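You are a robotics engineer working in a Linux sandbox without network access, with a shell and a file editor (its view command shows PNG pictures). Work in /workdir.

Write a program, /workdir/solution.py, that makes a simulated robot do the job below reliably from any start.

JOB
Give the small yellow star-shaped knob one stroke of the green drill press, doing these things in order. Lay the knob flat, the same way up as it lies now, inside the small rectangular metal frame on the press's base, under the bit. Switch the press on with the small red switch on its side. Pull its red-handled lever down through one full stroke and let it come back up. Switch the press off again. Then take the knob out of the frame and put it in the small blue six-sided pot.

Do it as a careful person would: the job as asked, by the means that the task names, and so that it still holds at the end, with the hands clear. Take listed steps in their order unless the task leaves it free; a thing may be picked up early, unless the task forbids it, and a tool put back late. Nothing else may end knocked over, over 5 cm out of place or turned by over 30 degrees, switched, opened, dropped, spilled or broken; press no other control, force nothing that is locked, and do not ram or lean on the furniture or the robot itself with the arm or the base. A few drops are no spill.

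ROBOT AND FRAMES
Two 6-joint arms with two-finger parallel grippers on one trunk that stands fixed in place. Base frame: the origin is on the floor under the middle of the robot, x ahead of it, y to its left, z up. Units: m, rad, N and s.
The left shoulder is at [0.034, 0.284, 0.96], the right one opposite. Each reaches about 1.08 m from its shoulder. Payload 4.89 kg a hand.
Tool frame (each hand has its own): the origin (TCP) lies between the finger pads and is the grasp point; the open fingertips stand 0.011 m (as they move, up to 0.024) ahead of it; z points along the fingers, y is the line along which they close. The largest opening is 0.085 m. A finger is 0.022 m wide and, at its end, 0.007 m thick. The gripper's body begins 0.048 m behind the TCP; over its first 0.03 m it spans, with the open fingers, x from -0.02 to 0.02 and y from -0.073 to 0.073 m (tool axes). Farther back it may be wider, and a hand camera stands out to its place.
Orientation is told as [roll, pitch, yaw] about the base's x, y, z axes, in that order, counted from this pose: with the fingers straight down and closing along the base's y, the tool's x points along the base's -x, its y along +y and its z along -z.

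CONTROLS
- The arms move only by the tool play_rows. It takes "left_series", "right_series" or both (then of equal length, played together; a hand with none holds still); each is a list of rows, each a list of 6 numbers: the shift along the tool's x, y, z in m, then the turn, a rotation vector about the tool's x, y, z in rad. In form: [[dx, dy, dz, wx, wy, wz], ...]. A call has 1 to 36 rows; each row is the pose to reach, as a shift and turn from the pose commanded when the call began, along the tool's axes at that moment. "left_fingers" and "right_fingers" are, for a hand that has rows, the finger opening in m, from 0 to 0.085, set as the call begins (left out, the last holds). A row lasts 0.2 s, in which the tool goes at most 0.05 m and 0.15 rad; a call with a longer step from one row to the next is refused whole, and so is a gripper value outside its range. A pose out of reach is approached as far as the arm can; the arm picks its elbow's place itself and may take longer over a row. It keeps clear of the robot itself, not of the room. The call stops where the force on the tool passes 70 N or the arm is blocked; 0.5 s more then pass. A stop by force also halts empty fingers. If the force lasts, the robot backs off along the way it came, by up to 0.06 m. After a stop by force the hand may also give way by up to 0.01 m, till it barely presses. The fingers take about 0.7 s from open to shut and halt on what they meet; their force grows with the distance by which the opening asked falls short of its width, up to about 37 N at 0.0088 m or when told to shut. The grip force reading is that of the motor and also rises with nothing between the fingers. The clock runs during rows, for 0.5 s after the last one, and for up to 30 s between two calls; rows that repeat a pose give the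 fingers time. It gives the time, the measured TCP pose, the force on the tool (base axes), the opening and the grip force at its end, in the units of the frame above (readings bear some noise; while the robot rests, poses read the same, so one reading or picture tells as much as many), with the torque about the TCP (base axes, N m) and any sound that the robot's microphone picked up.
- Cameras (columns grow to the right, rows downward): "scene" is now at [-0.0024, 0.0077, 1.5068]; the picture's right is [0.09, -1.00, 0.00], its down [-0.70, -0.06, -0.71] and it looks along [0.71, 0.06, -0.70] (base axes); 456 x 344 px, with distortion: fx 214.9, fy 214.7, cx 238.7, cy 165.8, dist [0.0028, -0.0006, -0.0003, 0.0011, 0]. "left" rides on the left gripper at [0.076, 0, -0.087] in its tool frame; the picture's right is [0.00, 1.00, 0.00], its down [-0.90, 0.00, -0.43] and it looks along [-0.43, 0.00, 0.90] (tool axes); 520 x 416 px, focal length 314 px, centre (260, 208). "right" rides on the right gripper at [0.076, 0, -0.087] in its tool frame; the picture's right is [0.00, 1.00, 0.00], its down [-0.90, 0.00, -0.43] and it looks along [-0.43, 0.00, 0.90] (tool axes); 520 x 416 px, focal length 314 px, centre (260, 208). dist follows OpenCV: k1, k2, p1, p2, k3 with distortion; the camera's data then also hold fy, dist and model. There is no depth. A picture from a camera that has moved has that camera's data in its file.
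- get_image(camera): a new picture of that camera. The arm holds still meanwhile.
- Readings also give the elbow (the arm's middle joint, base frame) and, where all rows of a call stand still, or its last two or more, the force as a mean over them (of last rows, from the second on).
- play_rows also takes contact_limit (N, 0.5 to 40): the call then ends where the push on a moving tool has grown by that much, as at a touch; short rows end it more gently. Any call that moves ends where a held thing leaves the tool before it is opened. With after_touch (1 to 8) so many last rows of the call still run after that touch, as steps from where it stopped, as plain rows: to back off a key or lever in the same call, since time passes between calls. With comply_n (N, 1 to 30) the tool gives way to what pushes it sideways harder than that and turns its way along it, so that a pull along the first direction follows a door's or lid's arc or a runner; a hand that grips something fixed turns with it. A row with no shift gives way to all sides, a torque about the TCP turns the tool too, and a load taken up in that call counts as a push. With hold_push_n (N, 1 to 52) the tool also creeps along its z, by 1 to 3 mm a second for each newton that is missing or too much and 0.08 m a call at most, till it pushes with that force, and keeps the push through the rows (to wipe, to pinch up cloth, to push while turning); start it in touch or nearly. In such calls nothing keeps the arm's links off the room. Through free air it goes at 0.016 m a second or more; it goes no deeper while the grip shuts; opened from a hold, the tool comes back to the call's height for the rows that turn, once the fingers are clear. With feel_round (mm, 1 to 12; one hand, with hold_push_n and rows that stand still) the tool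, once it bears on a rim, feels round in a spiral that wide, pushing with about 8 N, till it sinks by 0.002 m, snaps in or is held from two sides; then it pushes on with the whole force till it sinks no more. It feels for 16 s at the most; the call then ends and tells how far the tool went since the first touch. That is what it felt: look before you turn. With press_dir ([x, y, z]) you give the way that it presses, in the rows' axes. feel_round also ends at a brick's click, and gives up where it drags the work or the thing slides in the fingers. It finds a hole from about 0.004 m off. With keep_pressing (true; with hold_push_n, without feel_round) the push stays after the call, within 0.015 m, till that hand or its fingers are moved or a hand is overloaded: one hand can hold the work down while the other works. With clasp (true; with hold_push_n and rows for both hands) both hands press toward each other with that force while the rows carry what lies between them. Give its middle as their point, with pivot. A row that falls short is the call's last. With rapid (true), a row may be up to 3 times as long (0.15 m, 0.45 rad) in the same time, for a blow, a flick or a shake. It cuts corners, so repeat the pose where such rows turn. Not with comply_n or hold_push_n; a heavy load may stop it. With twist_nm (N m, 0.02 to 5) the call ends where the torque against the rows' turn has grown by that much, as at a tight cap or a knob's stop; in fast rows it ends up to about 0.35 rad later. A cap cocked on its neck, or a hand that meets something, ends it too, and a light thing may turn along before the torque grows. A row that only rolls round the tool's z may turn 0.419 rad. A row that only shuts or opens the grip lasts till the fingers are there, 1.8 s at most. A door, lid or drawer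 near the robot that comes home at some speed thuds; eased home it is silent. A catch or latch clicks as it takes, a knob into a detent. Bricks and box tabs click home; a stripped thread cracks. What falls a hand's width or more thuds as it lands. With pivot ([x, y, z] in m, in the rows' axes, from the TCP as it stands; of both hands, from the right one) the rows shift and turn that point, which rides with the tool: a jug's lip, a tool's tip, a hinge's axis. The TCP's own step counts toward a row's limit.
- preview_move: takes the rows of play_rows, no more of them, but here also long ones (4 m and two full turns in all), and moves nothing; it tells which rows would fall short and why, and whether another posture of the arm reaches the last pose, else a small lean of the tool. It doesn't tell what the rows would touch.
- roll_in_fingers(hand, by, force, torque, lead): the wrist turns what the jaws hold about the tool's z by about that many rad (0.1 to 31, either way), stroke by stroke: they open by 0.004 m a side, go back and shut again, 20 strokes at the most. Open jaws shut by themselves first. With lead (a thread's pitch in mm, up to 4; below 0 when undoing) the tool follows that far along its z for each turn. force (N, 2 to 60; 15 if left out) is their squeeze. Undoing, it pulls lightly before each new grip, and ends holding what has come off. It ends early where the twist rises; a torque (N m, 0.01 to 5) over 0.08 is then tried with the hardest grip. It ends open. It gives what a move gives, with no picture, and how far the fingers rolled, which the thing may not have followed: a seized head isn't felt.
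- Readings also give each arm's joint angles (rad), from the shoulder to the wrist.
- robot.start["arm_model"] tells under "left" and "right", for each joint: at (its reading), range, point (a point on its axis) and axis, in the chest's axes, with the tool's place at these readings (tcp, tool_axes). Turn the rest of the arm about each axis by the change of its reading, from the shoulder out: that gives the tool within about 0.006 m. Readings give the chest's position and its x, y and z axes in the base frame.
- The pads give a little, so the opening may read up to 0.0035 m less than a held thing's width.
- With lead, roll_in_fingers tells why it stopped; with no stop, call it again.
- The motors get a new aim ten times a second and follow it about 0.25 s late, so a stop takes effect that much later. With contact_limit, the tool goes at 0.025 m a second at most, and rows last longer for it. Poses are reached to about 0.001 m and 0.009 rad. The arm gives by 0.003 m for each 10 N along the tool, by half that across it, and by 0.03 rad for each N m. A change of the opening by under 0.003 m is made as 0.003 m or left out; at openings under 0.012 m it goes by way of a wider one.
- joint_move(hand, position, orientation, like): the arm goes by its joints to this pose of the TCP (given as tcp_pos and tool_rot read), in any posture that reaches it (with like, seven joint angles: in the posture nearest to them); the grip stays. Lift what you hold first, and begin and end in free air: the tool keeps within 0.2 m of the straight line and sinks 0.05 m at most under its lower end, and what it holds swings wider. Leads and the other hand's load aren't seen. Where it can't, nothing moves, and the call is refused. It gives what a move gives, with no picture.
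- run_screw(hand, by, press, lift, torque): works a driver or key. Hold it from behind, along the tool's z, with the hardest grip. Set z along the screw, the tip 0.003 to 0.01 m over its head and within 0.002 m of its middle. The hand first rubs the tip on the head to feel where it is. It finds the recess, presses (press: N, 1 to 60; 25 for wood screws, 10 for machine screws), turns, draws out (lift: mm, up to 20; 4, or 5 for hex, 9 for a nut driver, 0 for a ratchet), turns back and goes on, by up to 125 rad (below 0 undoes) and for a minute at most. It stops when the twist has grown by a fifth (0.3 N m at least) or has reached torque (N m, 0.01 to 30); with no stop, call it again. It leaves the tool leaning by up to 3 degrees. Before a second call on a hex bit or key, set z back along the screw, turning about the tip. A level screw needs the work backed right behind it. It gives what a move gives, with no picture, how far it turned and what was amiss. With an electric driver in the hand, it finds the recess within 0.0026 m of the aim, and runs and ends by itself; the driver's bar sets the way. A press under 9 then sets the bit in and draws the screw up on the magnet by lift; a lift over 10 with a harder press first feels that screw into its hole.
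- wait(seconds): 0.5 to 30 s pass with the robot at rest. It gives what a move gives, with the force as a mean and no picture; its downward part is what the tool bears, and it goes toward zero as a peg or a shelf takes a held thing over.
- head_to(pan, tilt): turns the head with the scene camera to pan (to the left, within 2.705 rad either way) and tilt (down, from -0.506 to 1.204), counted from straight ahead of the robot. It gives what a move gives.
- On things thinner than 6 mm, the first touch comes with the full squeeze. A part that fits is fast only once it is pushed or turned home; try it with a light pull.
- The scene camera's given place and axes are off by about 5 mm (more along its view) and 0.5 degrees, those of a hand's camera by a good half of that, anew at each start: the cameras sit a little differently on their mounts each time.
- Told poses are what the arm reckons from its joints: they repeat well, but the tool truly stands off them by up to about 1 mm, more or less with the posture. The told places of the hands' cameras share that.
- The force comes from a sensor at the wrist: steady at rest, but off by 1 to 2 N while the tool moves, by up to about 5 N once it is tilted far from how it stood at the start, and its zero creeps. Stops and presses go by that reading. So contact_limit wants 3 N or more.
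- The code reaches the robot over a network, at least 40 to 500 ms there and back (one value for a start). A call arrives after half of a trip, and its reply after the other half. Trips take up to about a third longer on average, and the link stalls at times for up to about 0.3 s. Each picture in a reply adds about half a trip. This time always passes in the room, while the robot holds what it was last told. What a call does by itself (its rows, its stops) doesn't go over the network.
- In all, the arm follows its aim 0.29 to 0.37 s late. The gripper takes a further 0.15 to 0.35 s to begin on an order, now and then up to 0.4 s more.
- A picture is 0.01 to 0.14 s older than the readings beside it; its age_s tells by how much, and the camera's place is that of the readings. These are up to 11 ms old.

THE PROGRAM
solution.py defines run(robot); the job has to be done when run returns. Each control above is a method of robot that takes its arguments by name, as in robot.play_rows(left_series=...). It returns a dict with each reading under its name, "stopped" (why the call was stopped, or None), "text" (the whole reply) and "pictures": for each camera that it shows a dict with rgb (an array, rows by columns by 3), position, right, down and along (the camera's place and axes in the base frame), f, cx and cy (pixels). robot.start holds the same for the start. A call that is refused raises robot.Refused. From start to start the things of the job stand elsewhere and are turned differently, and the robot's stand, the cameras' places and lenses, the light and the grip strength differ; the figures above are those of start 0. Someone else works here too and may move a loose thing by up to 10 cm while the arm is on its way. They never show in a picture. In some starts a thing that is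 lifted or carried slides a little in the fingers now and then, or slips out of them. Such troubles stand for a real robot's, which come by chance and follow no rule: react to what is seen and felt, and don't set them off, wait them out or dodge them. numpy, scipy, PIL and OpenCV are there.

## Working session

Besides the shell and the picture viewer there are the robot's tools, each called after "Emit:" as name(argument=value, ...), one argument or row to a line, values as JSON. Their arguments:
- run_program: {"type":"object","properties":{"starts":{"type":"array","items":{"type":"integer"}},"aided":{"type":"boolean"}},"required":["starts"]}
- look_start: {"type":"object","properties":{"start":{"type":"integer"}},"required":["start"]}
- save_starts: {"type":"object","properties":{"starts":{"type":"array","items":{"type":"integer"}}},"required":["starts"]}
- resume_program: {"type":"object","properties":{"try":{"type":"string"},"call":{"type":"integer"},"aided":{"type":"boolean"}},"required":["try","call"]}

Start 0 reads:
time: 0.0
left_tcp_pos: [0.4233, 0.2134, 1.2081]
left_tool_rot: [0.0, 0.0, 0.0]
left_contact_force: [0.0, 0.0, 0.0]
left_moment: [0.0, 0.0, 0.0]
left_finger_gap: 0.0851
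left_grip_force: 0.1
left_joint angles: [0.19, -0.211, 0.0, 1.592, 1.381, 1.571, 0.19]
left_elbow: [-0.0289, 0.4301, 1.3758]
right_tcp_pos: [0.3725, -0.1073, 1.3012]
right_tool_rot: [0.0, -0.002, 0.004]
right_contact_force: [0.0, 0.0, 0.0]
right_moment: [0.0, 0.0, 0.0]
right_finger_gap: 0.0851
right_grip_force: 0.0
right_joint angles: [0.478, -0.087, 0.0, 1.239, 1.154, 1.571, 0.475]
right_elbow: [0.024, -0.4312, 1.383]
chest position: [0.0, 0.0, 0.96]
chest axes: [[1.0, -0.0002, 0.0], [0.0002, 1.0, 0.0], [0.0, 0.0, 1.0]]
head pan, tilt: [0.091, 0.782]
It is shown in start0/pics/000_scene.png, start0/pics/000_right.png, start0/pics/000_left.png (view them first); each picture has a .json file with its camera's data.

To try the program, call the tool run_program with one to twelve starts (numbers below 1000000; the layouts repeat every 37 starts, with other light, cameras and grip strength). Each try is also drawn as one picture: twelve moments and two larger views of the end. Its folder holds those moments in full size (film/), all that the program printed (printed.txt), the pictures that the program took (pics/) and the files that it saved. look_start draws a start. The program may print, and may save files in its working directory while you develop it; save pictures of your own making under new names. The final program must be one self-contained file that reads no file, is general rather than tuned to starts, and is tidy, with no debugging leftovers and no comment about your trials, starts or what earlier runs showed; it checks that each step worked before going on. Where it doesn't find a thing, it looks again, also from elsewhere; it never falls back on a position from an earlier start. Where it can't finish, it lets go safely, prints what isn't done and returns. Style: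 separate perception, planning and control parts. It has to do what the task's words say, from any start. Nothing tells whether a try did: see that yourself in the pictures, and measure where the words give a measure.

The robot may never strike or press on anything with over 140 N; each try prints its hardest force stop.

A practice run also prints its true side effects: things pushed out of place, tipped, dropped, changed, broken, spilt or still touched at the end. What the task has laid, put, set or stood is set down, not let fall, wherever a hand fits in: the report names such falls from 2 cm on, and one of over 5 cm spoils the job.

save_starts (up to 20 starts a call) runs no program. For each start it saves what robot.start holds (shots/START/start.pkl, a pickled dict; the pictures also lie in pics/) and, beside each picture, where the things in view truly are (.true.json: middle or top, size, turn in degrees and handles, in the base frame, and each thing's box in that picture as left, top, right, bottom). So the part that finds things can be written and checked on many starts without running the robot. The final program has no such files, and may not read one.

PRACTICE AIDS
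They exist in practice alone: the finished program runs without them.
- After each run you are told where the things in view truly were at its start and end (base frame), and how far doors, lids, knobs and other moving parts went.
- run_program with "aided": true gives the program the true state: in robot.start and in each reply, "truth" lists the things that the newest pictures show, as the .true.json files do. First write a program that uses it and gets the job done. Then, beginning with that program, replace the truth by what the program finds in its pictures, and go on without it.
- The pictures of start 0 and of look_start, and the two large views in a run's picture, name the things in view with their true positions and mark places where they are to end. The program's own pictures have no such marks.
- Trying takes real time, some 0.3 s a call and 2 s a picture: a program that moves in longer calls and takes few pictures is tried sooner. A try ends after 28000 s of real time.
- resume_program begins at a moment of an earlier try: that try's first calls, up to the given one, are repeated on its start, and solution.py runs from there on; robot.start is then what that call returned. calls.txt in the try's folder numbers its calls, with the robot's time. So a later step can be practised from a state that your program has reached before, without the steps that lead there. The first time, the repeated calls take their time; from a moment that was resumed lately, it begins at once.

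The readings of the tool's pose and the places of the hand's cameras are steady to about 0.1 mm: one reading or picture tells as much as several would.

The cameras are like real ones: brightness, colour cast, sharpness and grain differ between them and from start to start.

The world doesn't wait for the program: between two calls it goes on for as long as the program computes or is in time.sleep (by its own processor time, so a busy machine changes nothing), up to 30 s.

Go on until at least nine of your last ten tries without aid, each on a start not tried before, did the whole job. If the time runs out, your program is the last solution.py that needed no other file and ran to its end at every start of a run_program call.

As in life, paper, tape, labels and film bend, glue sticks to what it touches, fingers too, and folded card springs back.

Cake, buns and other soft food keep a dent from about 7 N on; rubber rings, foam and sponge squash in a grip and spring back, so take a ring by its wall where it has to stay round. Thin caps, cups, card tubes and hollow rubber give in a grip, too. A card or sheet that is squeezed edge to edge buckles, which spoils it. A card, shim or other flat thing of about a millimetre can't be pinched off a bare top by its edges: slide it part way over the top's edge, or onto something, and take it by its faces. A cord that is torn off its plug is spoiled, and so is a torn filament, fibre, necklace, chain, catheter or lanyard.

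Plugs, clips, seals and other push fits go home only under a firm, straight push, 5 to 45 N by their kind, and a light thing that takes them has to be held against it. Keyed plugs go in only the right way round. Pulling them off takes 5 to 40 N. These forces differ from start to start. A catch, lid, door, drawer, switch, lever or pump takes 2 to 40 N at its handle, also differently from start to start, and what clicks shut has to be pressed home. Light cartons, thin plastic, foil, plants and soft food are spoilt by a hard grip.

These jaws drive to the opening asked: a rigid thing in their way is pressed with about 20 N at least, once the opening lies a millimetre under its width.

```bash
cd /workdir; ls -laR . | head -50; cat start0/pics/*.json; nproc; free -g; python3 -c "import cv2, scipy, numpy, PIL; print(cv2.__version__, scipy.__version__, numpy.__version__, PIL.__version__)"; pip list 2>/dev/null
```

```text
.:
total 16
drwxr-xr-x  4 agent agent 4096 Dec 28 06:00 .
drwxr-xr-x 22 root  root  4096 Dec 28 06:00 ..
drwxr-xr-x  2 agent agent 4096 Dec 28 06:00 pics
drwxr-xr-x  3 agent agent 4096 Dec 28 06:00 start0

./pics:
total 8
drwxr-xr-x 2 agent agent 4096 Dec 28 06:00 .
drwxr-xr-x 4 agent agent 4096 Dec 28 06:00 ..

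./start0:
total 12
drwxr-xr-x 3 agent agent 4096 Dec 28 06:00 .
drwxr-xr-x 4 agent agent 4096 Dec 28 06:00 ..
drwxr-xr-x 2 agent agent 4096 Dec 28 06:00 pics

./start0/pics:
total 812
drwxr-xr-x 2 agent agent   4096 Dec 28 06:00 .
drwxr-xr-x 3 agent agent   4096 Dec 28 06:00 ..
-rw-r--r-- 1 agent agent    194 Jan  1  1970 000_left.json
-rw-r--r-- 1 agent agent 273130 Jan  1  1970 000_left.png
-rw-r--r-- 1 agent agent    195 Jan  1  1970 000_right.json
-rw-r--r-- 1 agent agent 284600 Jan  1  1970 000_right.png
-rw-r--r-- 1 agent agent    278 Jan  1  1970 000_scene.json
-rw-r--r-- 1 agent agent 249727 Jan  1  1970 000_scene.png
{"position": [0.347, 0.2133, 1.2948], "right": [0.0007, 1.0, -0.0005], "down": [0.9033, -0.0003, 0.429], "along": [0.429, -0.0008, -0.9033], "f": 314.2, "cx": 260.0, "cy": 208.0, "age_s": 0.036}{"position": [0.2951, -0.1068, 1.388], "right": [-0.0032, 1.0, 0.0006], "down": [0.9026, 0.0027, 0.4304], "along": [0.4304, 0.0019, -0.9026], "f": 314.2, "cx": 260.0, "cy": 208.0, "age_s": 0.014}{"position": [-0.0024, 0.0077, 1.5068], "right": [0.0907, -0.9959, 0.0], "down": [-0.7016, -0.0639, -0.7097], "along": [0.7068, 0.0644, -0.7045], "f": 214.9, "cx": 238.7, "cy": 165.8, "fy": 214.7, "dist": [0.0028, -0.0006, -0.0003, 0.0011, 0], "model": "radial", "age_s": 0.022}2
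               total        used        free      shared  buff/cache   available
Mem:               3           0           3           0           0           3
Swap:              0           0           0
4.12.0 1.16.1 2.3.5 12.3.0
```

View /workdir/start0/pics/000_scene.png

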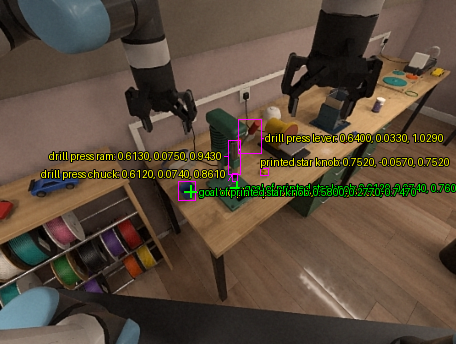

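View /workdir/start0/pics/000_right.png

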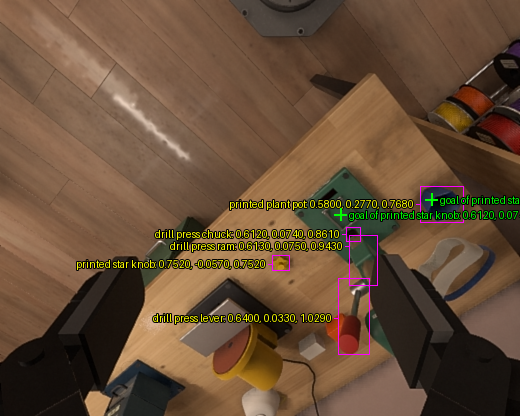

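View /workdir/start0/pics/000_left.png

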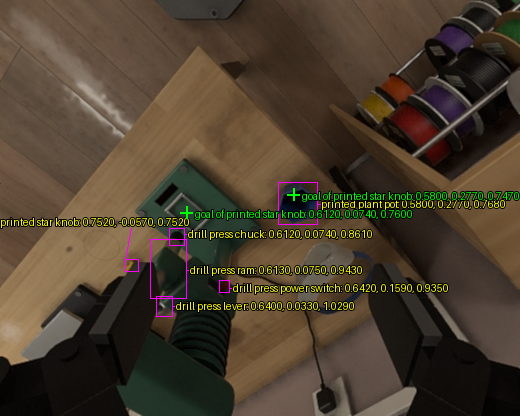

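Emit:
save_starts(
  starts=[0,1,2,3,4,5,6,7,8,9,10,11,12,13,14,15,16,17,18,19],
)

```text
shots/0: start.pkl, pics/000_scene.true.json, pics/000_right.true.json, pics/000_left.true.json
shots/1: start.pkl, pics/000_scene.true.json, pics/000_right.true.json, pics/000_left.true.json
shots/2: start.pkl, pics/000_scene.true.json, pics/000_right.true.json, pics/000_left.true.json
shots/3: start.pkl, pics/000_scene.true.json, pics/000_right.true.json, pics/000_left.true.json
shots/4: start.pkl, pics/000_scene.true.json, pics/000_right.true.json, pics/000_left.true.json
shots/5: start.pkl, pics/000_scene.true.json, pics/000_right.true.json, pics/000_left.true.json
shots/6: start.pkl, pics/000_scene.true.json, pics/000_right.true.json, pics/000_left.true.json
shots/7: start.pkl, pics/000_scene.true.json, pics/000_right.true.json, pics/000_left.true.json
shots/8: start.pkl, pics/000_scene.true.json, pics/000_right.true.json, pics/000_left.true.json
shots/9: start.pkl, pics/000_scene.true.json, pics/000_right.true.json, pics/000_left.true.json
shots/10: start.pkl, pics/000_scene.true.json, pics/000_right.true.json, pics/000_left.true.json
shots/11: start.pkl, pics/000_scene.true.json, pics/000_right.true.json, pics/000_left.true.json
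shots/12: start.pkl, pics/000_scene.true.json, pics/000_right.true.json, pics/000_left.true.json
shots/13: start.pkl, pics/000_scene.true.json, pics/000_right.true.json, pics/000_left.true.json
shots/14: start.pkl, pics/000_scene.true.json, pics/000_right.true.json, pics/000_left.true.json
shots/15: start.pkl, pics/000_scene.true.json, pics/000_right.true.json, pics/000_left.true.json
shots/16: start.pkl, pics/000_scene.true.json, pics/000_right.true.json, pics/000_left.true.json
shots/17: start.pkl, pics/000_scene.true.json, pics/000_right.true.json, pics/000_left.true.json
shots/18: start.pkl, pics/000_scene.true.json, pics/000_right.true.json, pics/000_left.true.json
shots/19: start.pkl, pics/000_scene.true.json, pics/000_right.true.json, pics/000_left.true.json
```

```bash
cd /workdir; ls shots/0 shots/0/pics; for f in shots/0/pics/*.true.json; do echo $f; cat $f; echo; done; python3 -c "
import pickle,pprint
s=pickle.load(open('shots/0/start.pkl','rb'))
for k,v in s.items():
    if k=='pictures':
        for c,p in v.items(): print(c,{a:(b if a!='rgb' else b.shape) for a,b in p.items()})
    else: print(k); pprint.pprint(v,width=200)
"
```

```text
shots/0:
pics
start.pkl

shots/0/pics:
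000_left.json
000_left.png
000_left.true.json
000_right.json
000_right.png
000_right.true.json
000_scene.json
000_scene.png
000_scene.true.json
shots/0/pics/000_left.true.json
{"time_s": 0.0, "things": [{"name": "printed star knob", "centre": [0.752, -0.057, 0.752], "size": [0.04, 0.038, 0.024], "yaw": 112.0, "tilt": 0, "foot_top_z": [0.74, 0.764], "box": [125, 259, 138, 271]}, {"name": "drill press jig", "top": [0.612, 0.074, 0.76], "size": [0.042, 0.062], "yaw": -45.0}, {"name": "drill press power switch", "centre": [0.642, 0.159, 0.935], "handles": [[0.641, 0.161, 0.935]], "moves": "slides", "axis": [-0.71, -0.71, 0.0], "now": 0.0, "shut_open": [0.0, 0.014], "box": [219, 280, 229, 292]}, {"name": "drill press lever", "centre": [0.64, 0.033, 1.029], "handles": [[0.615, 0.007, 1.092]], "moves": "turns", "axis": [0.71, -0.71, 0.0], "pivot": [0.679, 0.071, 0.935], "now": -0.0, "shut_open": [0.0, 78.0], "box": [156, 296, 172, 316]}, {"name": "printed plant pot", "centre": [0.58, 0.277, 0.768], "size": [0.072, 0.062, 0.056], "yaw": 18.0, "tilt": 0, "foot_top_z": [0.74, 0.796], "box": [278, 182, 317, 224]}, {"name": "drill press ram", "centre": [0.613, 0.075, 0.943], "moves": "slides", "axis": [0.0, 0.0, -1.0], "now": -0.0, "shut_open": [0.0, 0.055], "box": [150, 239, 186, 298]}, {"name": "drill press chuck", "centre": [0.612, 0.074, 0.861], "moves": "turns", "axis": [0.0, 0.0, 1.0], "pivot": [0.612, 0.074, 0.86], "now": 0.0, "shut_open": [0.0, 360.0], "box": [169, 228, 184, 245]}]}
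shots/0/pics/000_right.true.json
{"time_s": 0.0, "things": [{"name": "printed star knob", "centre": [0.752, -0.057, 0.752], "size": [0.04, 0.038, 0.024], "yaw": 112.0, "tilt": 0, "foot_top_z": [0.74, 0.764], "box": [272, 255, 289, 270]}, {"name": "drill press jig", "top": [0.612, 0.074, 0.76], "size": [0.042, 0.062], "yaw": -45.0}, {"name": "drill press power switch", "centre": [0.642, 0.159, 0.935], "handles": [[0.641, 0.161, 0.935]], "moves": "slides", "axis": [-0.71, -0.71, 0.0], "now": 0.0, "shut_open": [0.0, 0.014]}, {"name": "drill press lever", "centre": [0.64, 0.033, 1.029], "handles": [[0.615, 0.007, 1.092]], "moves": "turns", "axis": [0.71, -0.71, 0.0], "pivot": [0.679, 0.071, 0.935], "now": -0.0, "shut_open": [0.0, 78.0], "box": [338, 278, 369, 354]}, {"name": "printed plant pot", "centre": [0.58, 0.277, 0.768], "size": [0.072, 0.062, 0.056], "yaw": 18.0, "tilt": 0, "foot_top_z": [0.74, 0.796], "box": [420, 186, 463, 222]}, {"name": "drill press ram", "centre": [0.613, 0.075, 0.943], "moves": "slides", "axis": [0.0, 0.0, -1.0], "now": -0.0, "shut_open": [0.0, 0.055], "box": [349, 235, 377, 285]}, {"name": "drill press chuck", "centre": [0.612, 0.074, 0.861], "moves": "turns", "axis": [0.0, 0.0, 1.0], "pivot": [0.612, 0.074, 0.86], "now": 0.0, "shut_open": [0.0, 360.0], "box": [346, 227, 360, 241]}]}
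shots/0/pics/000_scene.true.json
{"time_s": 0.0, "things": [{"name": "printed star knob", "centre": [0.752, -0.057, 0.752], "size": [0.04, 0.038, 0.024], "yaw": 112.0, "tilt": 0, "foot_top_z": [0.74, 0.764], "box": [260, 168, 268, 175]}, {"name": "drill press jig", "top": [0.612, 0.074, 0.76], "size": [0.042, 0.062], "yaw": -45.0}, {"name": "drill press power switch", "centre": [0.642, 0.159, 0.935], "handles": [[0.641, 0.161, 0.935]], "moves": "slides", "axis": [-0.71, -0.71, 0.0], "now": 0.0, "shut_open": [0.0, 0.014]}, {"name": "drill press lever", "centre": [0.64, 0.033, 1.029], "handles": [[0.615, 0.007, 1.092]], "moves": "turns", "axis": [0.71, -0.71, 0.0], "pivot": [0.679, 0.071, 0.935], "now": -0.0, "shut_open": [0.0, 78.0], "box": [238, 119, 261, 153]}, {"name": "printed plant pot", "centre": [0.58, 0.277, 0.768], "size": [0.072, 0.062, 0.056], "yaw": 18.0, "tilt": 0, "foot_top_z": [0.74, 0.796], "box": [178, 181, 195, 200]}, {"name": "drill press ram", "centre": [0.613, 0.075, 0.943], "moves": "slides", "axis": [0.0, 0.0, -1.0], "now": -0.0, "shut_open": [0.0, 0.055], "box": [228, 140, 240, 174]}, {"name": "drill press chuck", "centre": [0.612, 0.074, 0.861], "moves": "turns", "axis": [0.0, 0.0, 1.0], "pivot": [0.612, 0.074, 0.86], "now": 0.0, "shut_open": [0.0, 360.0], "box": [232, 173, 237, 181]}]}
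stopped
None
text
('time: 0.0\n'
 'left_tcp_pos: [0.4233, 0.2134, 1.2081]\n'
 'left_tool_rot: [0.0, 0.0, 0.0]\n'
 'left_contact_force: [0.0, 0.0, 0.0]\n'
 'left_moment: [0.0, 0.0, 0.0]\n'
 'left_finger_gap: 0.0851\n'
 'left_grip_force: 0.1\n'
 'left_joint angles: [0.19, -0.211, 0.0, 1.592, 1.381, 1.571, 0.19]\n'
 'left_elbow: [-0.0289, 0.4301, 1.3758]\n'
 'right_tcp_pos: [0.3725, -0.1073, 1.3012]\n'
 'right_tool_rot: [0.0, -0.002, 0.004]\n'
 'right_contact_force: [0.0, 0.0, 0.0]\n'
 'right_moment: [0.0, 0.0, 0.0]\n'
 'right_finger_gap: 0.0851\n'
 'right_grip_force: 0.0\n'
 'right_joint angles: [0.478, -0.087, 0.0, 1.239, 1.154, 1.571, 0.475]\n'
 'right_elbow: [0.024, -0.4312, 1.383]\n'
 'chest position: [0.0, 0.0, 0.96]\n'
 'chest axes: [[1.0, -0.0002, 0.0], [0.0002, 1.0, 0.0], [0.0, 0.0, 1.0]]\n'
 'head pan, tilt: [0.091, 0.782]')
time
0.0
left_tcp_pos
[0.4233, 0.2134, 1.2081]
left_tool_rot
[0.0, 0.0, 0.0]
left_contact_force
[0.0, 0.0, 0.0]
left_moment
[0.0, 0.0, 0.0]
left_finger_gap
0.0851
left_grip_force
0.1
left_joint angles
[0.19, -0.211, 0.0, 1.592, 1.381, 1.571, 0.19]
left_elbow
[-0.0289, 0.4301, 1.3758]
right_tcp_pos
[0.3725, -0.1073, 1.3012]
right_tool_rot
[0.0, -0.002, 0.004]
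right_contact_force
[0.0, 0.0, 0.0]
right_moment
[0.0, 0.0, 0.0]
right_finger_gap
0.0851
right_grip_force
0.0
right_joint angles
[0.478, -0.087, 0.0, 1.239, 1.154, 1.571, 0.475]
right_elbow
[0.024, -0.4312, 1.383]
chest position
[0.0, 0.0, 0.96]
chest axes
[[1.0, -0.0002, 0.0], [0.0002, 1.0, 0.0], [0.0, 0.0, 1.0]]
head pan, tilt
[0.091, 0.782]
scene {'position': array([-0.0024,  0.0077,  1.5068]), 'right': array([ 0.0907, -0.9959,  0.    ]), 'down': array([-0.7016, -0.0639, -0.7097]), 'along': array([ 0.7068,  0.0644, -0.7045]), 'f': 214.9, 'cx': 238.7, 'cy': 165.8, 'fy': 214.7, 'dist': array([ 0.0028, -0.0006, -0.0003,  0.0011,  0.    ]), 'model': 'radial', 'age_s': 0.022, 'rgb': (344, 456, 3)}
right {'position': array([ 0.2951, -0.1068,  1.388 ]), 'right': array([-3.2e-03,  1.0e+00,  6.0e-04]), 'down': array([0.9026, 0.0027, 0.4304]), 'along': array([ 0.4304,  0.0019, -0.9026]), 'f': 314.2, 'cx': 260.0, 'cy': 208.0, 'age_s': 0.014, 'rgb': (416, 520, 3)}
left {'position': array([0.347 , 0.2133, 1.2948]), 'right': array([ 7.e-04,  1.e+00, -5.e-04]), 'down': array([ 9.033e-01, -3.000e-04,  4.290e-01]), 'along': array([ 4.290e-01, -8.000e-04, -9.033e-01]), 'f': 314.2, 'cx': 260.0, 'cy': 208.0, 'age_s': 0.036, 'rgb': (416, 520, 3)}
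arm_model
{'left': {'at': [0.19024, -0.21153, 0.0, 1.59104, 1.37968, 1.57045, 0.18954],
          'axis': [[0.0, 0.0, -1.0], [0.1891, 0.982, 0.0], [0.0, 0.0, 0.0], [0.1891, 0.982, 0.0], [-0.1891, -0.982, 0.0], [0.982, -0.1891, 0.0003], [-0.0003, 0.0003, 1.0]],
          'point': [[0.06, 0.42, 0.0], [0.0339, 0.2845, 0.0], [0.0339, 0.2845, 0.0], [-0.029, 0.43, 0.4155], [0.3489, 0.3572, 0.4901], [0.3249, 0.2325, 0.4901], [0.4231, 0.2136, 0.3901]],
          'range': [[-2.96706, 2.96706], [-1.65806, 1.95477], [0.0, 0.0], [0.03491, 2.86234], [-1.15192, 4.76475], [-2.96706, 2.96706], [-3.05433, 3.05433]],
          'slides': [False, False, False, False, False, False, False],
          'tcp': [0.4232, 0.2135, 0.2481],
          'tool_axes': [[-1.0, 0.0006, -0.0003], [0.0006, 1.0, -0.0003], [0.0003, -0.0003, -1.0]]},
 'right': {'at': [0.47787, -0.08779, 0.0, 1.23936, 1.15349, 1.57097, 0.4749],
           'axis': [[0.0, 0.0, 1.0], [-0.4599, 0.888, 0.0], [0.0, 0.0, 0.0], [-0.4599, 0.888, 0.0], [0.4599, -0.888, 0.0], [-0.888, -0.4599, -0.0019], [0.0017, 0.0007, -1.0]],
           'point': [[0.06, -0.42, 0.0], [-0.0035, -0.2975, 0.0], [-0.0035, -0.2975, 0.0], [0.0237, -0.4309, 0.4234], [0.3417, -0.2662, 0.5829], [0.2832, -0.1535, 0.5829], [0.3722, -0.1074, 0.4831]],
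           'range': [[-2.96706, 2.96706], [-1.65806, 1.95477], [0.0, 0.0], [0.03491, 2.86234], [-1.15192, 4.76475], [-2.96706, 2.96706], [-3.05433, 3.05433]],
           'slides': [False, False, False, False, False, False, False],
           'tcp': [0.3725, -0.1073, 0.3411],
           'tool_axes': [[-1.0, -0.0029, -0.0017], [-0.0029, 1.0, 0.0007], [0.0017, 0.0007, -1.0]]}}
```

Emit:
save_starts(
  starts=[20,21,22,23,24,25,26,27,28,29,30,31,32,33,34,35,36,37,38,39],
)

```text
shots/20: start.pkl, pics/000_scene.true.json, pics/000_right.true.json, pics/000_left.true.json
shots/21: start.pkl, pics/000_scene.true.json, pics/000_right.true.json, pics/000_left.true.json
shots/22: start.pkl, pics/000_scene.true.json, pics/000_right.true.json, pics/000_left.true.json
shots/23: start.pkl, pics/000_scene.true.json, pics/000_right.true.json, pics/000_left.true.json
shots/24: start.pkl, pics/000_scene.true.json, pics/000_right.true.json, pics/000_left.true.json
shots/25: start.pkl, pics/000_scene.true.json, pics/000_right.true.json, pics/000_left.true.json
shots/26: start.pkl, pics/000_scene.true.json, pics/000_right.true.json, pics/000_left.true.json
shots/27: start.pkl, pics/000_scene.true.json, pics/000_right.true.json, pics/000_left.true.json
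shots/28: start.pkl, pics/000_scene.true.json, pics/000_right.true.json, pics/000_left.true.json
shots/29: start.pkl, pics/000_scene.true.json, pics/000_right.true.json, pics/000_left.true.json
shots/30: start.pkl, pics/000_scene.true.json, pics/000_right.true.json, pics/000_left.true.json
shots/31: start.pkl, pics/000_scene.true.json, pics/000_right.true.json, pics/000_left.true.json
shots/32: start.pkl, pics/000_scene.true.json, pics/000_right.true.json, pics/000_left.true.json
shots/33: start.pkl, pics/000_scene.true.json, pics/000_right.true.json, pics/000_left.true.json
shots/34: start.pkl, pics/000_scene.true.json, pics/000_right.true.json, pics/000_left.true.json
shots/35: start.pkl, pics/000_scene.true.json, pics/000_right.true.json, pics/000_left.true.json
shots/36: start.pkl, pics/000_scene.true.json, pics/000_right.true.json, pics/000_left.true.json
shots/37: start.pkl, pics/000_scene.true.json, pics/000_right.true.json, pics/000_left.true.json
shots/38: start.pkl, pics/000_scene.true.json, pics/000_right.true.json, pics/000_left.true.json
shots/39: start.pkl, pics/000_scene.true.json, pics/000_right.true.json, pics/000_left.true.json
```

```bash
cd /workdir; mkdir -p dev; cat > dev/tab.py <<'E'
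import json,glob,pickle,sys,numpy as np
def truth(n):
    T={}
    for f in glob.glob(f'/workdir/shots/{n}/pics/*.true.json'):
        for t in json.load(open(f))['things']: T.setdefault(t['name'],t)
    return T
if __name__=='__main__':
  for n in range(40):
    try: s=pickle.load(open(f'shots/{n}/start.pkl','rb'))
    except: continue
    T=truth(n)
    print(n, s['left_tcp_pos'],s['right_tcp_pos'],s['head pan, tilt'], s['chest position'])
    for k,t in T.items(): print('    ',k,{a:b for a,b in t.items() if a not in('name','box','moves','now','tilt')})
E
python3 dev/tab.py | head -150
```

```text
0 [0.4233, 0.2134, 1.2081] [0.3725, -0.1073, 1.3012] [0.091, 0.782] [0.0, 0.0, 0.96]
     printed star knob {'centre': [0.752, -0.057, 0.752], 'size': [0.04, 0.038, 0.024], 'yaw': 112.0, 'foot_top_z': [0.74, 0.764]}
     drill press jig {'top': [0.612, 0.074, 0.76], 'size': [0.042, 0.062], 'yaw': -45.0}
     drill press power switch {'centre': [0.642, 0.159, 0.935], 'handles': [[0.641, 0.161, 0.935]], 'axis': [-0.71, -0.71, 0.0], 'shut_open': [0.0, 0.014]}
     drill press lever {'centre': [0.64, 0.033, 1.029], 'handles': [[0.615, 0.007, 1.092]], 'axis': [0.71, -0.71, 0.0], 'pivot': [0.679, 0.071, 0.935], 'shut_open': [0.0, 78.0]}
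     printed plant pot {'centre': [0.58, 0.277, 0.768], 'size': [0.072, 0.062, 0.056], 'yaw': 18.0, 'foot_top_z': [0.74, 0.796]}
     drill press ram {'centre': [0.613, 0.075, 0.943], 'axis': [0.0, 0.0, -1.0], 'shut_open': [0.0, 0.055]}
     drill press chuck {'centre': [0.612, 0.074, 0.861], 'axis': [0.0, 0.0, 1.0], 'pivot': [0.612, 0.074, 0.86], 'shut_open': [0.0, 360.0]}
1 [0.5172, 0.2163, 1.203] [0.4093, -0.2397, 1.2652] [-0.332, 0.894] [-0.0, 0.0, 0.9602]
     printed star knob {'centre': [0.735, -0.218, 0.752], 'size': [0.04, 0.038, 0.024], 'yaw': -156.0, 'foot_top_z': [0.74, 0.764]}
     drill press jig {'top': [0.685, -0.08, 0.76], 'size': [0.042, 0.062], 'yaw': -90.0}
     drill press lever {'centre': [0.676, -0.129, 1.029], 'handles': [[0.64, -0.13, 1.092]], 'axis': [0.0, -1.0, 0.0], 'pivot': [0.73, -0.13, 0.935], 'shut_open': [0.0, 78.0]}
     printed plant pot {'centre': [0.606, 0.03, 0.768], 'size': [0.072, 0.062, 0.056], 'yaw': -178.0, 'foot_top_z': [0.74, 0.796]}
     drill press ram {'centre': [0.687, -0.08, 0.943], 'axis': [0.0, 0.0, -1.0], 'shut_open': [0.0, 0.055]}
2 [0.4115, 0.2356, 1.1772] [0.4464, -0.1607, 1.2392] [0.188, 0.764] [0.0001, -0.0002, 0.96]
     printed star knob {'centre': [0.728, -0.06, 0.752], 'size': [0.04, 0.038, 0.024], 'yaw': -3.0, 'foot_top_z': [0.74, 0.764]}
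     drill press jig {'top': [0.612, 0.074, 0.76], 'size': [0.042, 0.062], 'yaw': -45.0}
     drill press power switch {'centre': [0.642, 0.159, 0.935], 'handles': [[0.641, 0.161, 0.935]], 'axis': [-0.71, -0.71, 0.0], 'shut_open': [0.0, 0.014]}
     drill press lever {'centre': [0.64, 0.033, 1.029], 'handles': [[0.615, 0.007, 1.092]], 'axis': [0.71, -0.71, 0.0], 'pivot': [0.679, 0.071, 0.935], 'shut_open': [0.0, 78.0]}
     printed plant pot {'centre': [0.524, 0.238, 0.768], 'size': [0.072, 0.062, 0.056], 'yaw': -108.0, 'foot_top_z': [0.74, 0.796]}
     drill press ram {'centre': [0.613, 0.075, 0.943], 'axis': [0.0, 0.0, -1.0], 'shut_open': [0.0, 0.055]}
     drill press chuck {'centre': [0.612, 0.074, 0.861], 'axis': [0.0, 0.0, 1.0], 'pivot': [0.612, 0.074, 0.86], 'shut_open': [0.0, 360.0]}
3 [0.4172, 0.2263, 1.2385] [0.4474, -0.1579, 1.2189] [-0.042, 0.812] [-0.0001, 0.0, 0.9602]
     printed star knob {'centre': [0.728, -0.034, 0.752], 'size': [0.04, 0.038, 0.024], 'yaw': 104.0, 'foot_top_z': [0.74, 0.764]}
     drill press jig {'top': [0.682, 0.074, 0.76], 'size': [0.042, 0.062], 'yaw': -45.0}
     drill press power switch {'centre': [0.713, 0.159, 0.935], 'handles': [[0.711, 0.161, 0.935]], 'axis': [-0.71, -0.71, 0.0], 'shut_open': [0.0, 0.014]}
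     drill press lever {'centre': [0.711, 0.033, 1.029], 'handles': [[0.686, 0.007, 1.092]], 'axis': [0.71, -0.71, 0.0], 'pivot': [0.75, 0.071, 0.935], 'shut_open': [0.0, 78.0]}
     printed plant pot {'centre': [0.533, 0.048, 0.768], 'size': [0.072, 0.062, 0.056], 'yaw': 163.0, 'foot_top_z': [0.74, 0.796]}
     drill press ram {'centre': [0.683, 0.075, 0.943], 'axis': [0.0, 0.0, -1.0], 'shut_open': [0.0, 0.055]}
4 [0.3743, 0.1016, 1.2465] [0.5324, -0.3522, 1.1979] [-0.145, 0.935] [-0.0, 0.0, 0.9601]
     printed star knob {'centre': [0.617, -0.258, 0.752], 'size': [0.04, 0.038, 0.024], 'yaw': 32.0, 'foot_top_z': [0.74, 0.764]}
     drill press jig {'top': [0.485, -0.08, 0.76], 'size': [0.042, 0.062], 'yaw': -90.0}
     drill press power switch {'centre': [0.567, -0.041, 0.935], 'handles': [[0.567, -0.039, 0.935]], 'axis': [-1.0, 0.0, 0.0], 'shut_open': [0.0, 0.014]}
     drill press lever {'centre': [0.476, -0.129, 1.029], 'handles': [[0.44, -0.13, 1.092]], 'axis': [0.0, -1.0, 0.0], 'pivot': [0.53, -0.13, 0.935], 'shut_open': [0.0, 78.0]}
     printed plant pot {'centre': [0.575, 0.033, 0.768], 'size': [0.072, 0.062, 0.056], 'yaw': 126.0, 'foot_top_z': [0.74, 0.796]}
     drill press ram {'centre': [0.487, -0.08, 0.943], 'axis': [0.0, 0.0, -1.0], 'shut_open': [0.0, 0.055]}
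     disc sander disc {'centre': [0.534, -0.48, 0.84], 'axis': [-1.0, 0.0, 0.0], 'pivot': [0.534, -0.48, 0.84], 'shut_open': [0.0, 360.0]}
     drill press chuck {'centre': [0.485, -0.08, 0.861], 'axis': [0.0, 0.0, 1.0], 'pivot': [0.485, -0.08, 0.86], 'shut_open': [0.0, 360.0]}
5 [0.4426, 0.1708, 1.177] [0.3694, -0.1175, 1.2541] [0.141, 0.869] [0.0, -0.0001, 0.9599]
     printed star knob {'centre': [0.828, -0.074, 0.752], 'size': [0.04, 0.038, 0.024], 'yaw': 137.0, 'foot_top_z': [0.74, 0.764]}
     drill press jig {'top': [0.612, 0.003, 0.76], 'size': [0.042, 0.062], 'yaw': -45.0}
     drill press power switch {'centre': [0.642, 0.089, 0.935], 'handles': [[0.641, 0.09, 0.935]], 'axis': [-0.71, -0.71, 0.0], 'shut_open': [0.0, 0.014]}
     drill press lever {'centre': [0.64, -0.037, 1.029], 'handles': [[0.615, -0.064, 1.092]], 'axis': [0.71, -0.71, 0.0], 'pivot': [0.679, 0.0, 0.935], 'shut_open': [0.0, 78.0]}
     printed plant pot {'centre': [0.445, 0.08, 0.768], 'size': [0.072, 0.062, 0.056], 'yaw': 50.0, 'foot_top_z': [0.74, 0.796]}
     drill press ram {'centre': [0.613, 0.005, 0.943], 'axis': [0.0, 0.0, -1.0], 'shut_open': [0.0, 0.055]}
     drill press chuck {'centre': [0.612, 0.003, 0.861], 'axis': [0.0, 0.0, 1.0], 'pivot': [0.612, 0.003, 0.86], 'shut_open': [0.0, 360.0]}
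6 [0.3602, 0.1428, 1.3025] [0.4414, -0.1742, 1.2144] [0.012, 0.545] [0.0002, -0.0001, 0.9599]
     printed star knob {'centre': [0.811, -0.265, 0.752], 'size': [0.04, 0.038, 0.024], 'yaw': -149.0, 'foot_top_z': [0.74, 0.764]}
     drill press jig {'top': [0.718, 0.039, 0.76], 'size': [0.042, 0.062], 'yaw': -45.0}
     drill press power switch {'centre': [0.748, 0.124, 0.935], 'handles': [[0.747, 0.126, 0.935]], 'axis': [-0.71, -0.71, 0.0], 'shut_open': [0.0, 0.014]}
     drill press lever {'centre': [0.746, -0.002, 1.029], 'handles': [[0.721, -0.028, 1.092]], 'axis': [0.71, -0.71, 0.0], 'pivot': [0.785, 0.035, 0.935], 'shut_open': [0.0, 78.0]}
     printed plant pot {'centre': [0.653, -0.071, 0.768], 'size': [0.072, 0.062, 0.056], 'yaw': 102.0, 'foot_top_z': [0.74, 0.796]}
     drill press ram {'centre': [0.719, 0.04, 0.943], 'axis': [0.0, 0.0, -1.0], 'shut_open': [0.0, 0.055]}
7 [0.3974, 0.2589, 1.2571] [0.3842, -0.0546, 1.2491] [0.236, 0.785] [0.0001, -0.0001, 0.9601]
     printed star knob {'centre': [0.677, -0.096, 0.752], 'size': [0.04, 0.038, 0.024], 'yaw': 87.0, 'foot_top_z': [0.74, 0.764]}
     drill press jig {'top': [0.647, 0.109, 0.76], 'size': [0.042, 0.062], 'yaw': -45.0}
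     drill press power switch {'centre': [0.678, 0.195, 0.935], 'handles': [[0.676, 0.196, 0.935]], 'axis': [-0.71, -0.71, 0.0], 'shut_open': [0.0, 0.014]}
     drill press lever {'centre': [0.675, 0.069, 1.029], 'handles': [[0.651, 0.042, 1.092]], 'axis': [0.71, -0.71, 0.0], 'pivot': [0.714, 0.106, 0.935], 'shut_open': [0.0, 78.0]}
     printed plant pot {'centre': [0.602, 0.317, 0.768], 'size': [0.072, 0.062, 0.056], 'yaw': 20.0, 'foot_top_z': [0.74, 0.796]}
     drill press ram {'centre': [0.648, 0.111, 0.943], 'axis': [0.0, 0.0, -1.0], 'shut_open': [0.0, 0.055]}
8 [0.3748, 0.1007, 1.2556] [0.4251, -0.21, 1.2544] [0.079, 0.777] [0.0002, -0.0001, 0.9601]
     printed star knob {'centre': [0.59, -0.178, 0.752], 'size': [0.04, 0.038, 0.024], 'yaw': 19.0, 'foot_top_z': [0.74, 0.764]}
     drill press jig {'top': [0.535, -0.03, 0.76], 'size': [0.042, 0.062], 'yaw': -90.0}
     drill press power switch {'centre': [0.617, 0.009, 0.935], 'handles': [[0.617, 0.011, 0.935]], 'axis': [-1.0, 0.0, 0.0], 'shut_open': [0.0, 0.014]}
     drill press lever {'centre': [0.526, -0.079, 1.029], 'handles': [[0.49, -0.08, 1.092]], 'axis': [0.0, -1.0, 0.0], 'pivot': [0.58, -0.08, 0.935], 'shut_open': [0.0, 78.0]}
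     printed plant pot {'centre': [0.429, -0.015, 0.768], 'size': [0.072, 0.062, 0.056], 'yaw': 172.0, 'foot_top_z': [0.74, 0.796]}
     drill press ram {'centre': [0.537, -0.03, 0.943], 'axis': [0.0, 0.0, -1.0], 'shut_open': [0.0, 0.055]}
     drill press chuck {'centre': [0.535, -0.03, 0.861], 'axis': [0.0, 0.0, 1.0], 'pivot': [0.535, -0.03, 0.86], 'shut_open': [0.0, 360.0]}
9 [0.4031, 0.2488, 1.2114] [0.3674, -0.1242, 1.2979] [0.103, 0.693] [0.0, -0.0, 0.96]
     printed star knob {'centre': [0.585, 0.029, 0.752], 'size': [0.04, 0.038, 0.024], 'yaw': -66.0, 'foot_top_z': [0.74, 0.764]}
     drill press jig {'top': [0.682, 0.074, 0.76], 'size': [0.042, 0.062], 'yaw': -45.0}
     drill press power switch {'centre': [0.713, 0.159, 0.935], 'handles': [[0.711, 0.161, 0.935]], 'axis': [-0.71, -0.71, 0.0], 'shut_open': [0.0, 0.014]}
     drill press lever {'centre': [0.711, 0.033, 1.029], 'handles': [[0.686, 0.007, 1.092]], 'axis': [0.71, -0.71, 0.0], 'pivot': [0.75, 0.071, 0.935], 'shut_open': [0.0, 78.0]}
     printed plant pot {'centre': [0.457, 0.116, 0.768], 'size': [0.072, 0.062, 0.056], 'yaw': -83.0, 'foot_top_z': [0.74, 0.796]}
     drill press ram {'centre': [0.683, 0.075, 0.943], 'axis': [0.0, 0.0, -1.0], 'shut_open': [0.0, 0.055]}
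10 [0.3403, 0.1866, 1.2809] [0.3603, -0.1438, 1.2779] [0.229, 0.843] [-0.0001, -0.0002, 0.9597]
     printed star knob {'centre': [0.749, -0.188, 0.752], 'size': [0.04, 0.038, 0.024], 'yaw': 151.0, 'foot_top_z': [0.74, 0.764]}
     drill press jig {'top': [0.718, 0.039, 0.76], 'size': [0.042, 0.062], 'yaw': -45.0}
     drill press power switch {'centre': [0.748, 0.124, 0.935], 'handles': [[0.747, 0.126, 0.935]], 'axis': [-0.71, -0.71, 0.0], 'shut_open': [0.0, 0.014]}
     drill press lever {'centre': [0.746, -0.002, 1.029], 'handles': [[0.721, -0.028, 1.092]], 'axis': [0.71, -0.71, 0.0], 'pivot': [0.785, 0.035, 0.935], 'shut_open': [0.0, 78.0]}
     printed plant pot {'centre': [0.588, 0.006, 0.768], 'size': [0.072, 0.062, 0.056], 'yaw': 175.0, 'foot_top_z': [0.74, 0.796]}
11 [0.3736, 0.1053, 1.2769] [0.3392, -0.1883, 1.3021] [0.141, 0.489] [-0.0002, 0.0001, 0.96]
     printed star knob {'centre': [0.747, -0.165, 0.752], 'size': [0.04, 0.038, 0.024], 'yaw': 68.0, 'foot_top_z': [0.74, 0.764]}
     drill press jig {'top': [0.824, -0.067, 0.76], 'size': [0.042, 0.062], 'yaw': -45.0}
     drill press power switch {'centre': [0.854, 0.018, 0.935], 'handles': [[0.853, 0.02, 0.935]], 'axis': [-0.71, -0.71, 0.0], 'shut_open': [0.0, 0.014]}
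     drill press lever {'centre': [0.852, -0.108, 1.029], 'handles': [[0.827, -0.135, 1.092]], 'axis': [0.71, -0.71, 0.0], 'pivot': [0.891, -0.071, 0.935], 'shut_open': [0.0, 78.0]}
     printed plant pot {'centre': [0.8, 0.174, 0.768], 'size': [0.072, 0.062, 0.056], 'yaw': 153.0, 'foot_top_z': [0.74, 0.796]}
12 [0.5439, 0.3034, 1.2051] [0.368, -0.1227, 1.3007] [-0.101, 0.719] [-0.0, -0.0001, 0.96]
     printed star knob {'centre': [0.786, -0.115, 0.752], 'size': [0.04, 0.038, 0.024], 'yaw': 180.0, 'foot_top_z': [0.74, 0.764]}
     drill press jig {'top': [0.753, 0.074, 0.76], 'size': [0.042, 0.062], 'yaw': -45.0}
     drill press power switch {'centre': [0.784, 0.159, 0.935], 'handles': [[0.782, 0.161, 0.935]], 'axis': [-0.71, -0.71, 0.0], 'shut_open': [0.0, 0.014]}
     drill press lever {'centre': [0.781, 0.033, 1.029], 'handles': [[0.757, 0.007, 1.092]], 'axis': [0.71, -0.71, 0.0], 'pivot': [0.82, 0.071, 0.935], 'shut_open': [0.0, 78.0]}
     printed plant pot {'centre': [0.721, 0.199, 0.768], 'size': [0.072, 0.062, 0.056], 'yaw': 41.0, 'foot_top_z': [0.74, 0.796]}
     drill press ram {'centre': [0.754, 0.075, 0.943], 'axis': [0.0, 0.0, -1.0], 'shut_open': [0.0, 0.055]}
13 [0.4091, 0.2403, 1.177] [0.4542, -0.1364, 1.2251] [-0.058, 0.757] [0.0, -0.0002, 0.96]
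     printed star knob {'centre': [0.785, -0.058, 0.752], 'size': [0.04, 0.038, 0.024], 'yaw': 47.0, 'foot_top_z': [0.74, 0.764]}
     drill press jig {'top': [0.612, 0.074, 0.76], 'size': [0.042, 0.062], 'yaw': -45.0}
     drill press power switch {'centre': [0.642, 0.16, 0.935], 'handles': [[0.641, 0.161, 0.935]], 'axis': [-0.71, -0.71, 0.0], 'shut_open': [0.0, 0.014]}
     drill press lever {'centre': [0.64, 0.034, 1.029], 'handles': [[0.615, 0.007, 1.092]], 'axis': [0.71, -0.71, 0.0], 'pivot': [0.679, 0.071, 0.935], 'shut_open': [0.0, 78.0]}
     printed plant pot {'centre': [0.602, 0.211, 0.768], 'size': [0.072, 0.062, 0.056], 'yaw': -128.0, 'foot_top_z': [0.74, 0.796]}
     drill press ram {'centre': [0.613, 0.075, 0.943], 'axis': [0.0, 0.0, -1.0], 'shut_open': [0.0, 0.055]}
     drill press chuck {'centre': [0.612, 0.074, 0.861], 'axis': [0.0, 0.0, 1.0], 'pivot': [0.612, 0.074, 0.86], 'shut_open': [0.0, 360.0]}
14 [0.3346, 0.1969, 1.2814] [0.3559, -0.1541, 1.2821] [-0.127, 0.592] [0.0002, -0.0001, 0.96]
     printed star knob {'centre': [0.788, -0.168, 0.752], 'size': [0.04, 0.038, 0.024], 'yaw': 96.0, 'foot_top_z': [0.74, 0.764]}
     drill press jig {'top': [0.682, 0.074, 0.76], 'size': [0.042, 0.062], 'yaw': -45.0}
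     drill press power switch {'centre': [0.713, 0.159, 0.935], 'handles': [[0.711, 0.161, 0.935]], 'axis': [-0.71, -0.71, 0.0], 'shut_open': [0.0, 0.014]}
     drill press lever {'centre': [0.711, 0.033, 1.029], 'handles': [[0.686, 0.007, 1.092]], 'axis': [0.71, -0.71, 0.0], 'pivot': [0.75, 0.071, 0.935], 'shut_open': [0.0, 78.0]}
     printed plant pot {'centre': [0.606, -0.023, 0.768], 'size': [0.072, 0.062, 0.056], 'yaw': 72.0, 'foot_top_z': [0.74, 0.796]}
15 [0.3613, 0.1424, 1.2272] [0.3604, -0.1417, 1.2788] [0.178, 0.82] [-0.0001, -0.0002, 0.9599]
     printed star knob {'centre': [0.699, -0.133, 0.752], 'size': [0.04, 0.038, 0.024], 'yaw': 13.0, 'foot_top_z': [0.74, 0.764]}
     drill press jig {'top': [0.682, 0.003, 0.76], 'size': [0.042, 0.062], 'yaw': -45.0}
     drill press power switch {'centre': [0.713, 0.089, 0.935], 'handles': [[0.711, 0.09, 0.935]], 'axis': [-0.71, -0.71, 0.0], 'shut_open': [0.0, 0.014]}
     drill press lever {'centre': [0.711, -0.037, 1.029], 'handles': [[0.686, -0.064, 1.092]], 'axis': [0.71, -0.71, 0.0], 'pivot': [0.75, 0.0, 0.935], 'shut_open': [0.0, 78.0]}
     printed plant pot {'centre': [0.495, 0.006, 0.768], 'size': [0.072, 0.062, 0.056], 'yaw': 27.0, 'foot_top_z': [0.74, 0.796]}
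16 [0.336, 0.1951, 1.2401] [0.4492, -0.153, 1.1765] [-0.182, 0.991] [0.0001, -0.0001, 0.96]
     printed star knob {'centre': [0.527, -0.141, 0.752], 'size': [0.04, 0.038, 0.024], 'yaw': 54.0, 'foot_top_z': [0.74, 0.764]}
     drill press jig {'top': [0.385, 0.02, 0.76], 'size': [0.042, 0.062], 'yaw': -90.0}
     drill press power switch {'centre': [0.467, 0.059, 0.935], 'handles': [[0.467, 0.061, 0.935]], 'axis': [-1.0, 0.0, 0.0], 'shut_open': [0.0, 0.014]}
     drill press lever {'centre': [0.376, -0.029, 1.029], 'handles': [[0.34, -0.03, 1.092]], 'axis': [0.0, -1.0, 0.0], 'pivot': [0.43, -0.03, 0.935], 'shut_open': [0.0, 78.0]}
     printed plant pot {'centre': [0.338, 0.124, 0.768], 'size': [0.072, 0.062, 0.056], 'yaw': -180.0, 'foot_top_z': [0.74, 0.796]}
     drill press ram {'centre': [0.387, 0.02, 0.943], 'axis': [0.0, 0.0, -1.0], 'shut_open': [0.0, 0.055]}
     drill press chuck {'centre': [0.385, 0.02, 0.861], 'axis': [0.0, 0.0, 1.0], 'pivot': [0.385, 0.02, 0.86], 'shut_open': [0.0, 360.0]}
     disc sander disc {'centre': [0.434, -0.38, 0.84], 'axis': [-1.0, 0.0, 0.0], 'pivot': [0.434, -0.38, 0.84], 'shut_open': [0.0, 360.0]}
17 [0.4485, 0.154, 1.2159] [0.4898, -0.2729, 1.2309] [-0.075, 0.744] [0.0, -0.0001, 0.96]
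     printed star knob {'centre': [0.822, -0.194, 0.752], 'size': [0.04, 0.038, 0.024], 'yaw': -60.0, 'foot_top_z': [0.74, 0.764]}
     drill press jig {'top': [0.685, -0.08, 0.76], 'size': [0.042, 0.062], 'yaw': -90.0}
     drill press lever {'centre': [0.676, -0.129, 1.029], 'handles': [[0.64, -0.13, 1.092]], 'axis': [0.0, -1.0, 0.0], 'pivot': [0.73, -0.13, 0.935], 'shut_open': [0.0, 78.0]}
     printed plant pot {'centre': [0.629, 0.096, 0.768], 'size': [0.072, 0.062, 0.056], 'yaw': -132.0, 'foot_top_z': [0.74, 0.796]}
     drill press ram {'centre': [0.687, -0.08, 0.943], 'axis': [0.0, 0.0, -1.0], 'shut_open': [0.0, 0.055]}
18 [0.3419, 0.1837, 1.3069] [0.4284, -0.2024, 1.2722] [0.312, 0.579] [-0.0001, -0.0002, 0.96]
     printed star knob {'centre': [0.894, -0.087, 0.752], 'size': [0.04, 0.038, 0.024], 'yaw': 118.0, 'foot_top_z': [0.74, 0.764]}
     drill press jig {'top': [0.785, 0.02, 0.76], 'size': [0.042, 0.062], 'yaw': -90.0}
     drill press power switch {'centre': [0.867, 0.059, 0.935], 'handles': [[0.867, 0.061, 0.935]], 'axis': [-1.0, 0.0, 0.0], 'shut_open': [0.0, 0.014]}
     drill press lever {'centre': [0.776, -0.029, 1.029], 'handles': [[0.74, -0.03, 1.092]], 'axis': [0.0, -1.0, 0.0], 'pivot': [0.83, -0.03, 0.935], 'shut_open': [0.0, 78.0]}
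     printed plant pot {'centre': [0.856, 0.136, 0.768], 'size': [0.072, 0.062, 0.056], 'yaw': 13.0, 'foot_top_z': [0.74, 0.796]}
19 [0.4073, 0.2428, 1.285] [0.3796, -0.0786, 1.2797] [0.218, 0.836] [-0.0001, 0.0001, 0.96]
     printed star knob {'centre': [0.931, -0.071, 0.752], 'size': [0.04, 0.038, 0.024], 'yaw': -54.0, 'foot_top_z': [0.74, 0.764]}
     drill press jig {'top': [0.718, 0.109, 0.76], 'size': [0.042, 0.062], 'yaw': -45.0}
     drill press power switch {'centre': [0.748, 0.195, 0.935], 'handles': [[0.747, 0.196, 0.935]], 'axis': [-0.71, -0.71, 0.0], 'shut_open': [0.0, 0.014]}
     drill press lever {'centre': [0.746, 0.069, 1.029], 'handles': [[0.721, 0.042, 1.092]], 'axis': [0.71, -0.71, 0.0], 'pivot': [0.785, 0.106, 0.935], 'shut_open': [0.0, 78.0]}
     printed plant pot {'centre': [0.639, 0.019, 0.768], 'size': [0.072, 0.062, 0.056], 'yaw': -155.0, 'foot_top_z': [0.74, 0.796]}
20 [0.3931, 0.2662, 1.177] [0.4695, -0.0706, 1.1769] [-0.112, 0.951] [0.0001, -0.0001, 0.9599]
     printed star knob {'centre': [0.73, 0.054, 0.752], 'size': [0.04, 0.038, 0.024], 'yaw': -101.0, 'foot_top_z': [0.74, 0.764]}
     drill press jig {'top': [0.541, 0.074, 0.76], 'size': [0.042, 0.062], 'yaw': -45.0}
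     drill press power switch {'centre': [0.572, 0.159, 0.935], 'handles': [[0.57, 0.161, 0.935]], 'axis': [-0.71, -0.71, 0.0], 'shut_open': [0.0, 0.014]}
     drill press lever {'centre': [0.569, 0.033, 1.029], 'handles': [[0.544, 0.007, 1.092]], 'axis': [0.71, -0.71, 0.0], 'pivot': [0.608, 0.071, 0.935], 'shut_open': [0.0, 78.0]}
     printed plant pot {'centre': [0.351, 0.105, 0.768], 'size': [0.072, 0.062, 0.056], 'yaw': -127.0, 'foot_top_z': [0.74, 0.796]}
     drill press ram {'centre': [0.542, 0.075, 0.943], 'axis': [0.0, 0.0, -1.0], 'shut_open': [0.0, 0.055]}
     drill press chuck {'centre': [0.541, 0.074, 0.861], 'axis': [0.0, 0.0, 1.0], 'pivot': [0.541, 0.074, 0.86], 'shut_open': [0.0, 360.0]}
21 [0.4257, 0.2093, 1.281] [0.3732, -0.1062, 1.2395] [0.216, 0.728] [-0.0, 0.0001, 0.96]Traceback (most recent call last):
  File "/workdir/dev/tab.py", line 13, in <module>
    for k,t in T.items(): print('    ',k,{a:b for a,b in t.items() if a not in('name','box','moves','now','tilt')})
                          ~~~~~^^^^^^^^^^^^^^^^^^^^^^^^^^^^^^^^^^^^^^^^^^^^^^^^^^^^^^^^^^^^^^^^^^^^^^^^^^^^^^^^^^^^
BrokenPipeError: [Errno 32] Broken pipe
```

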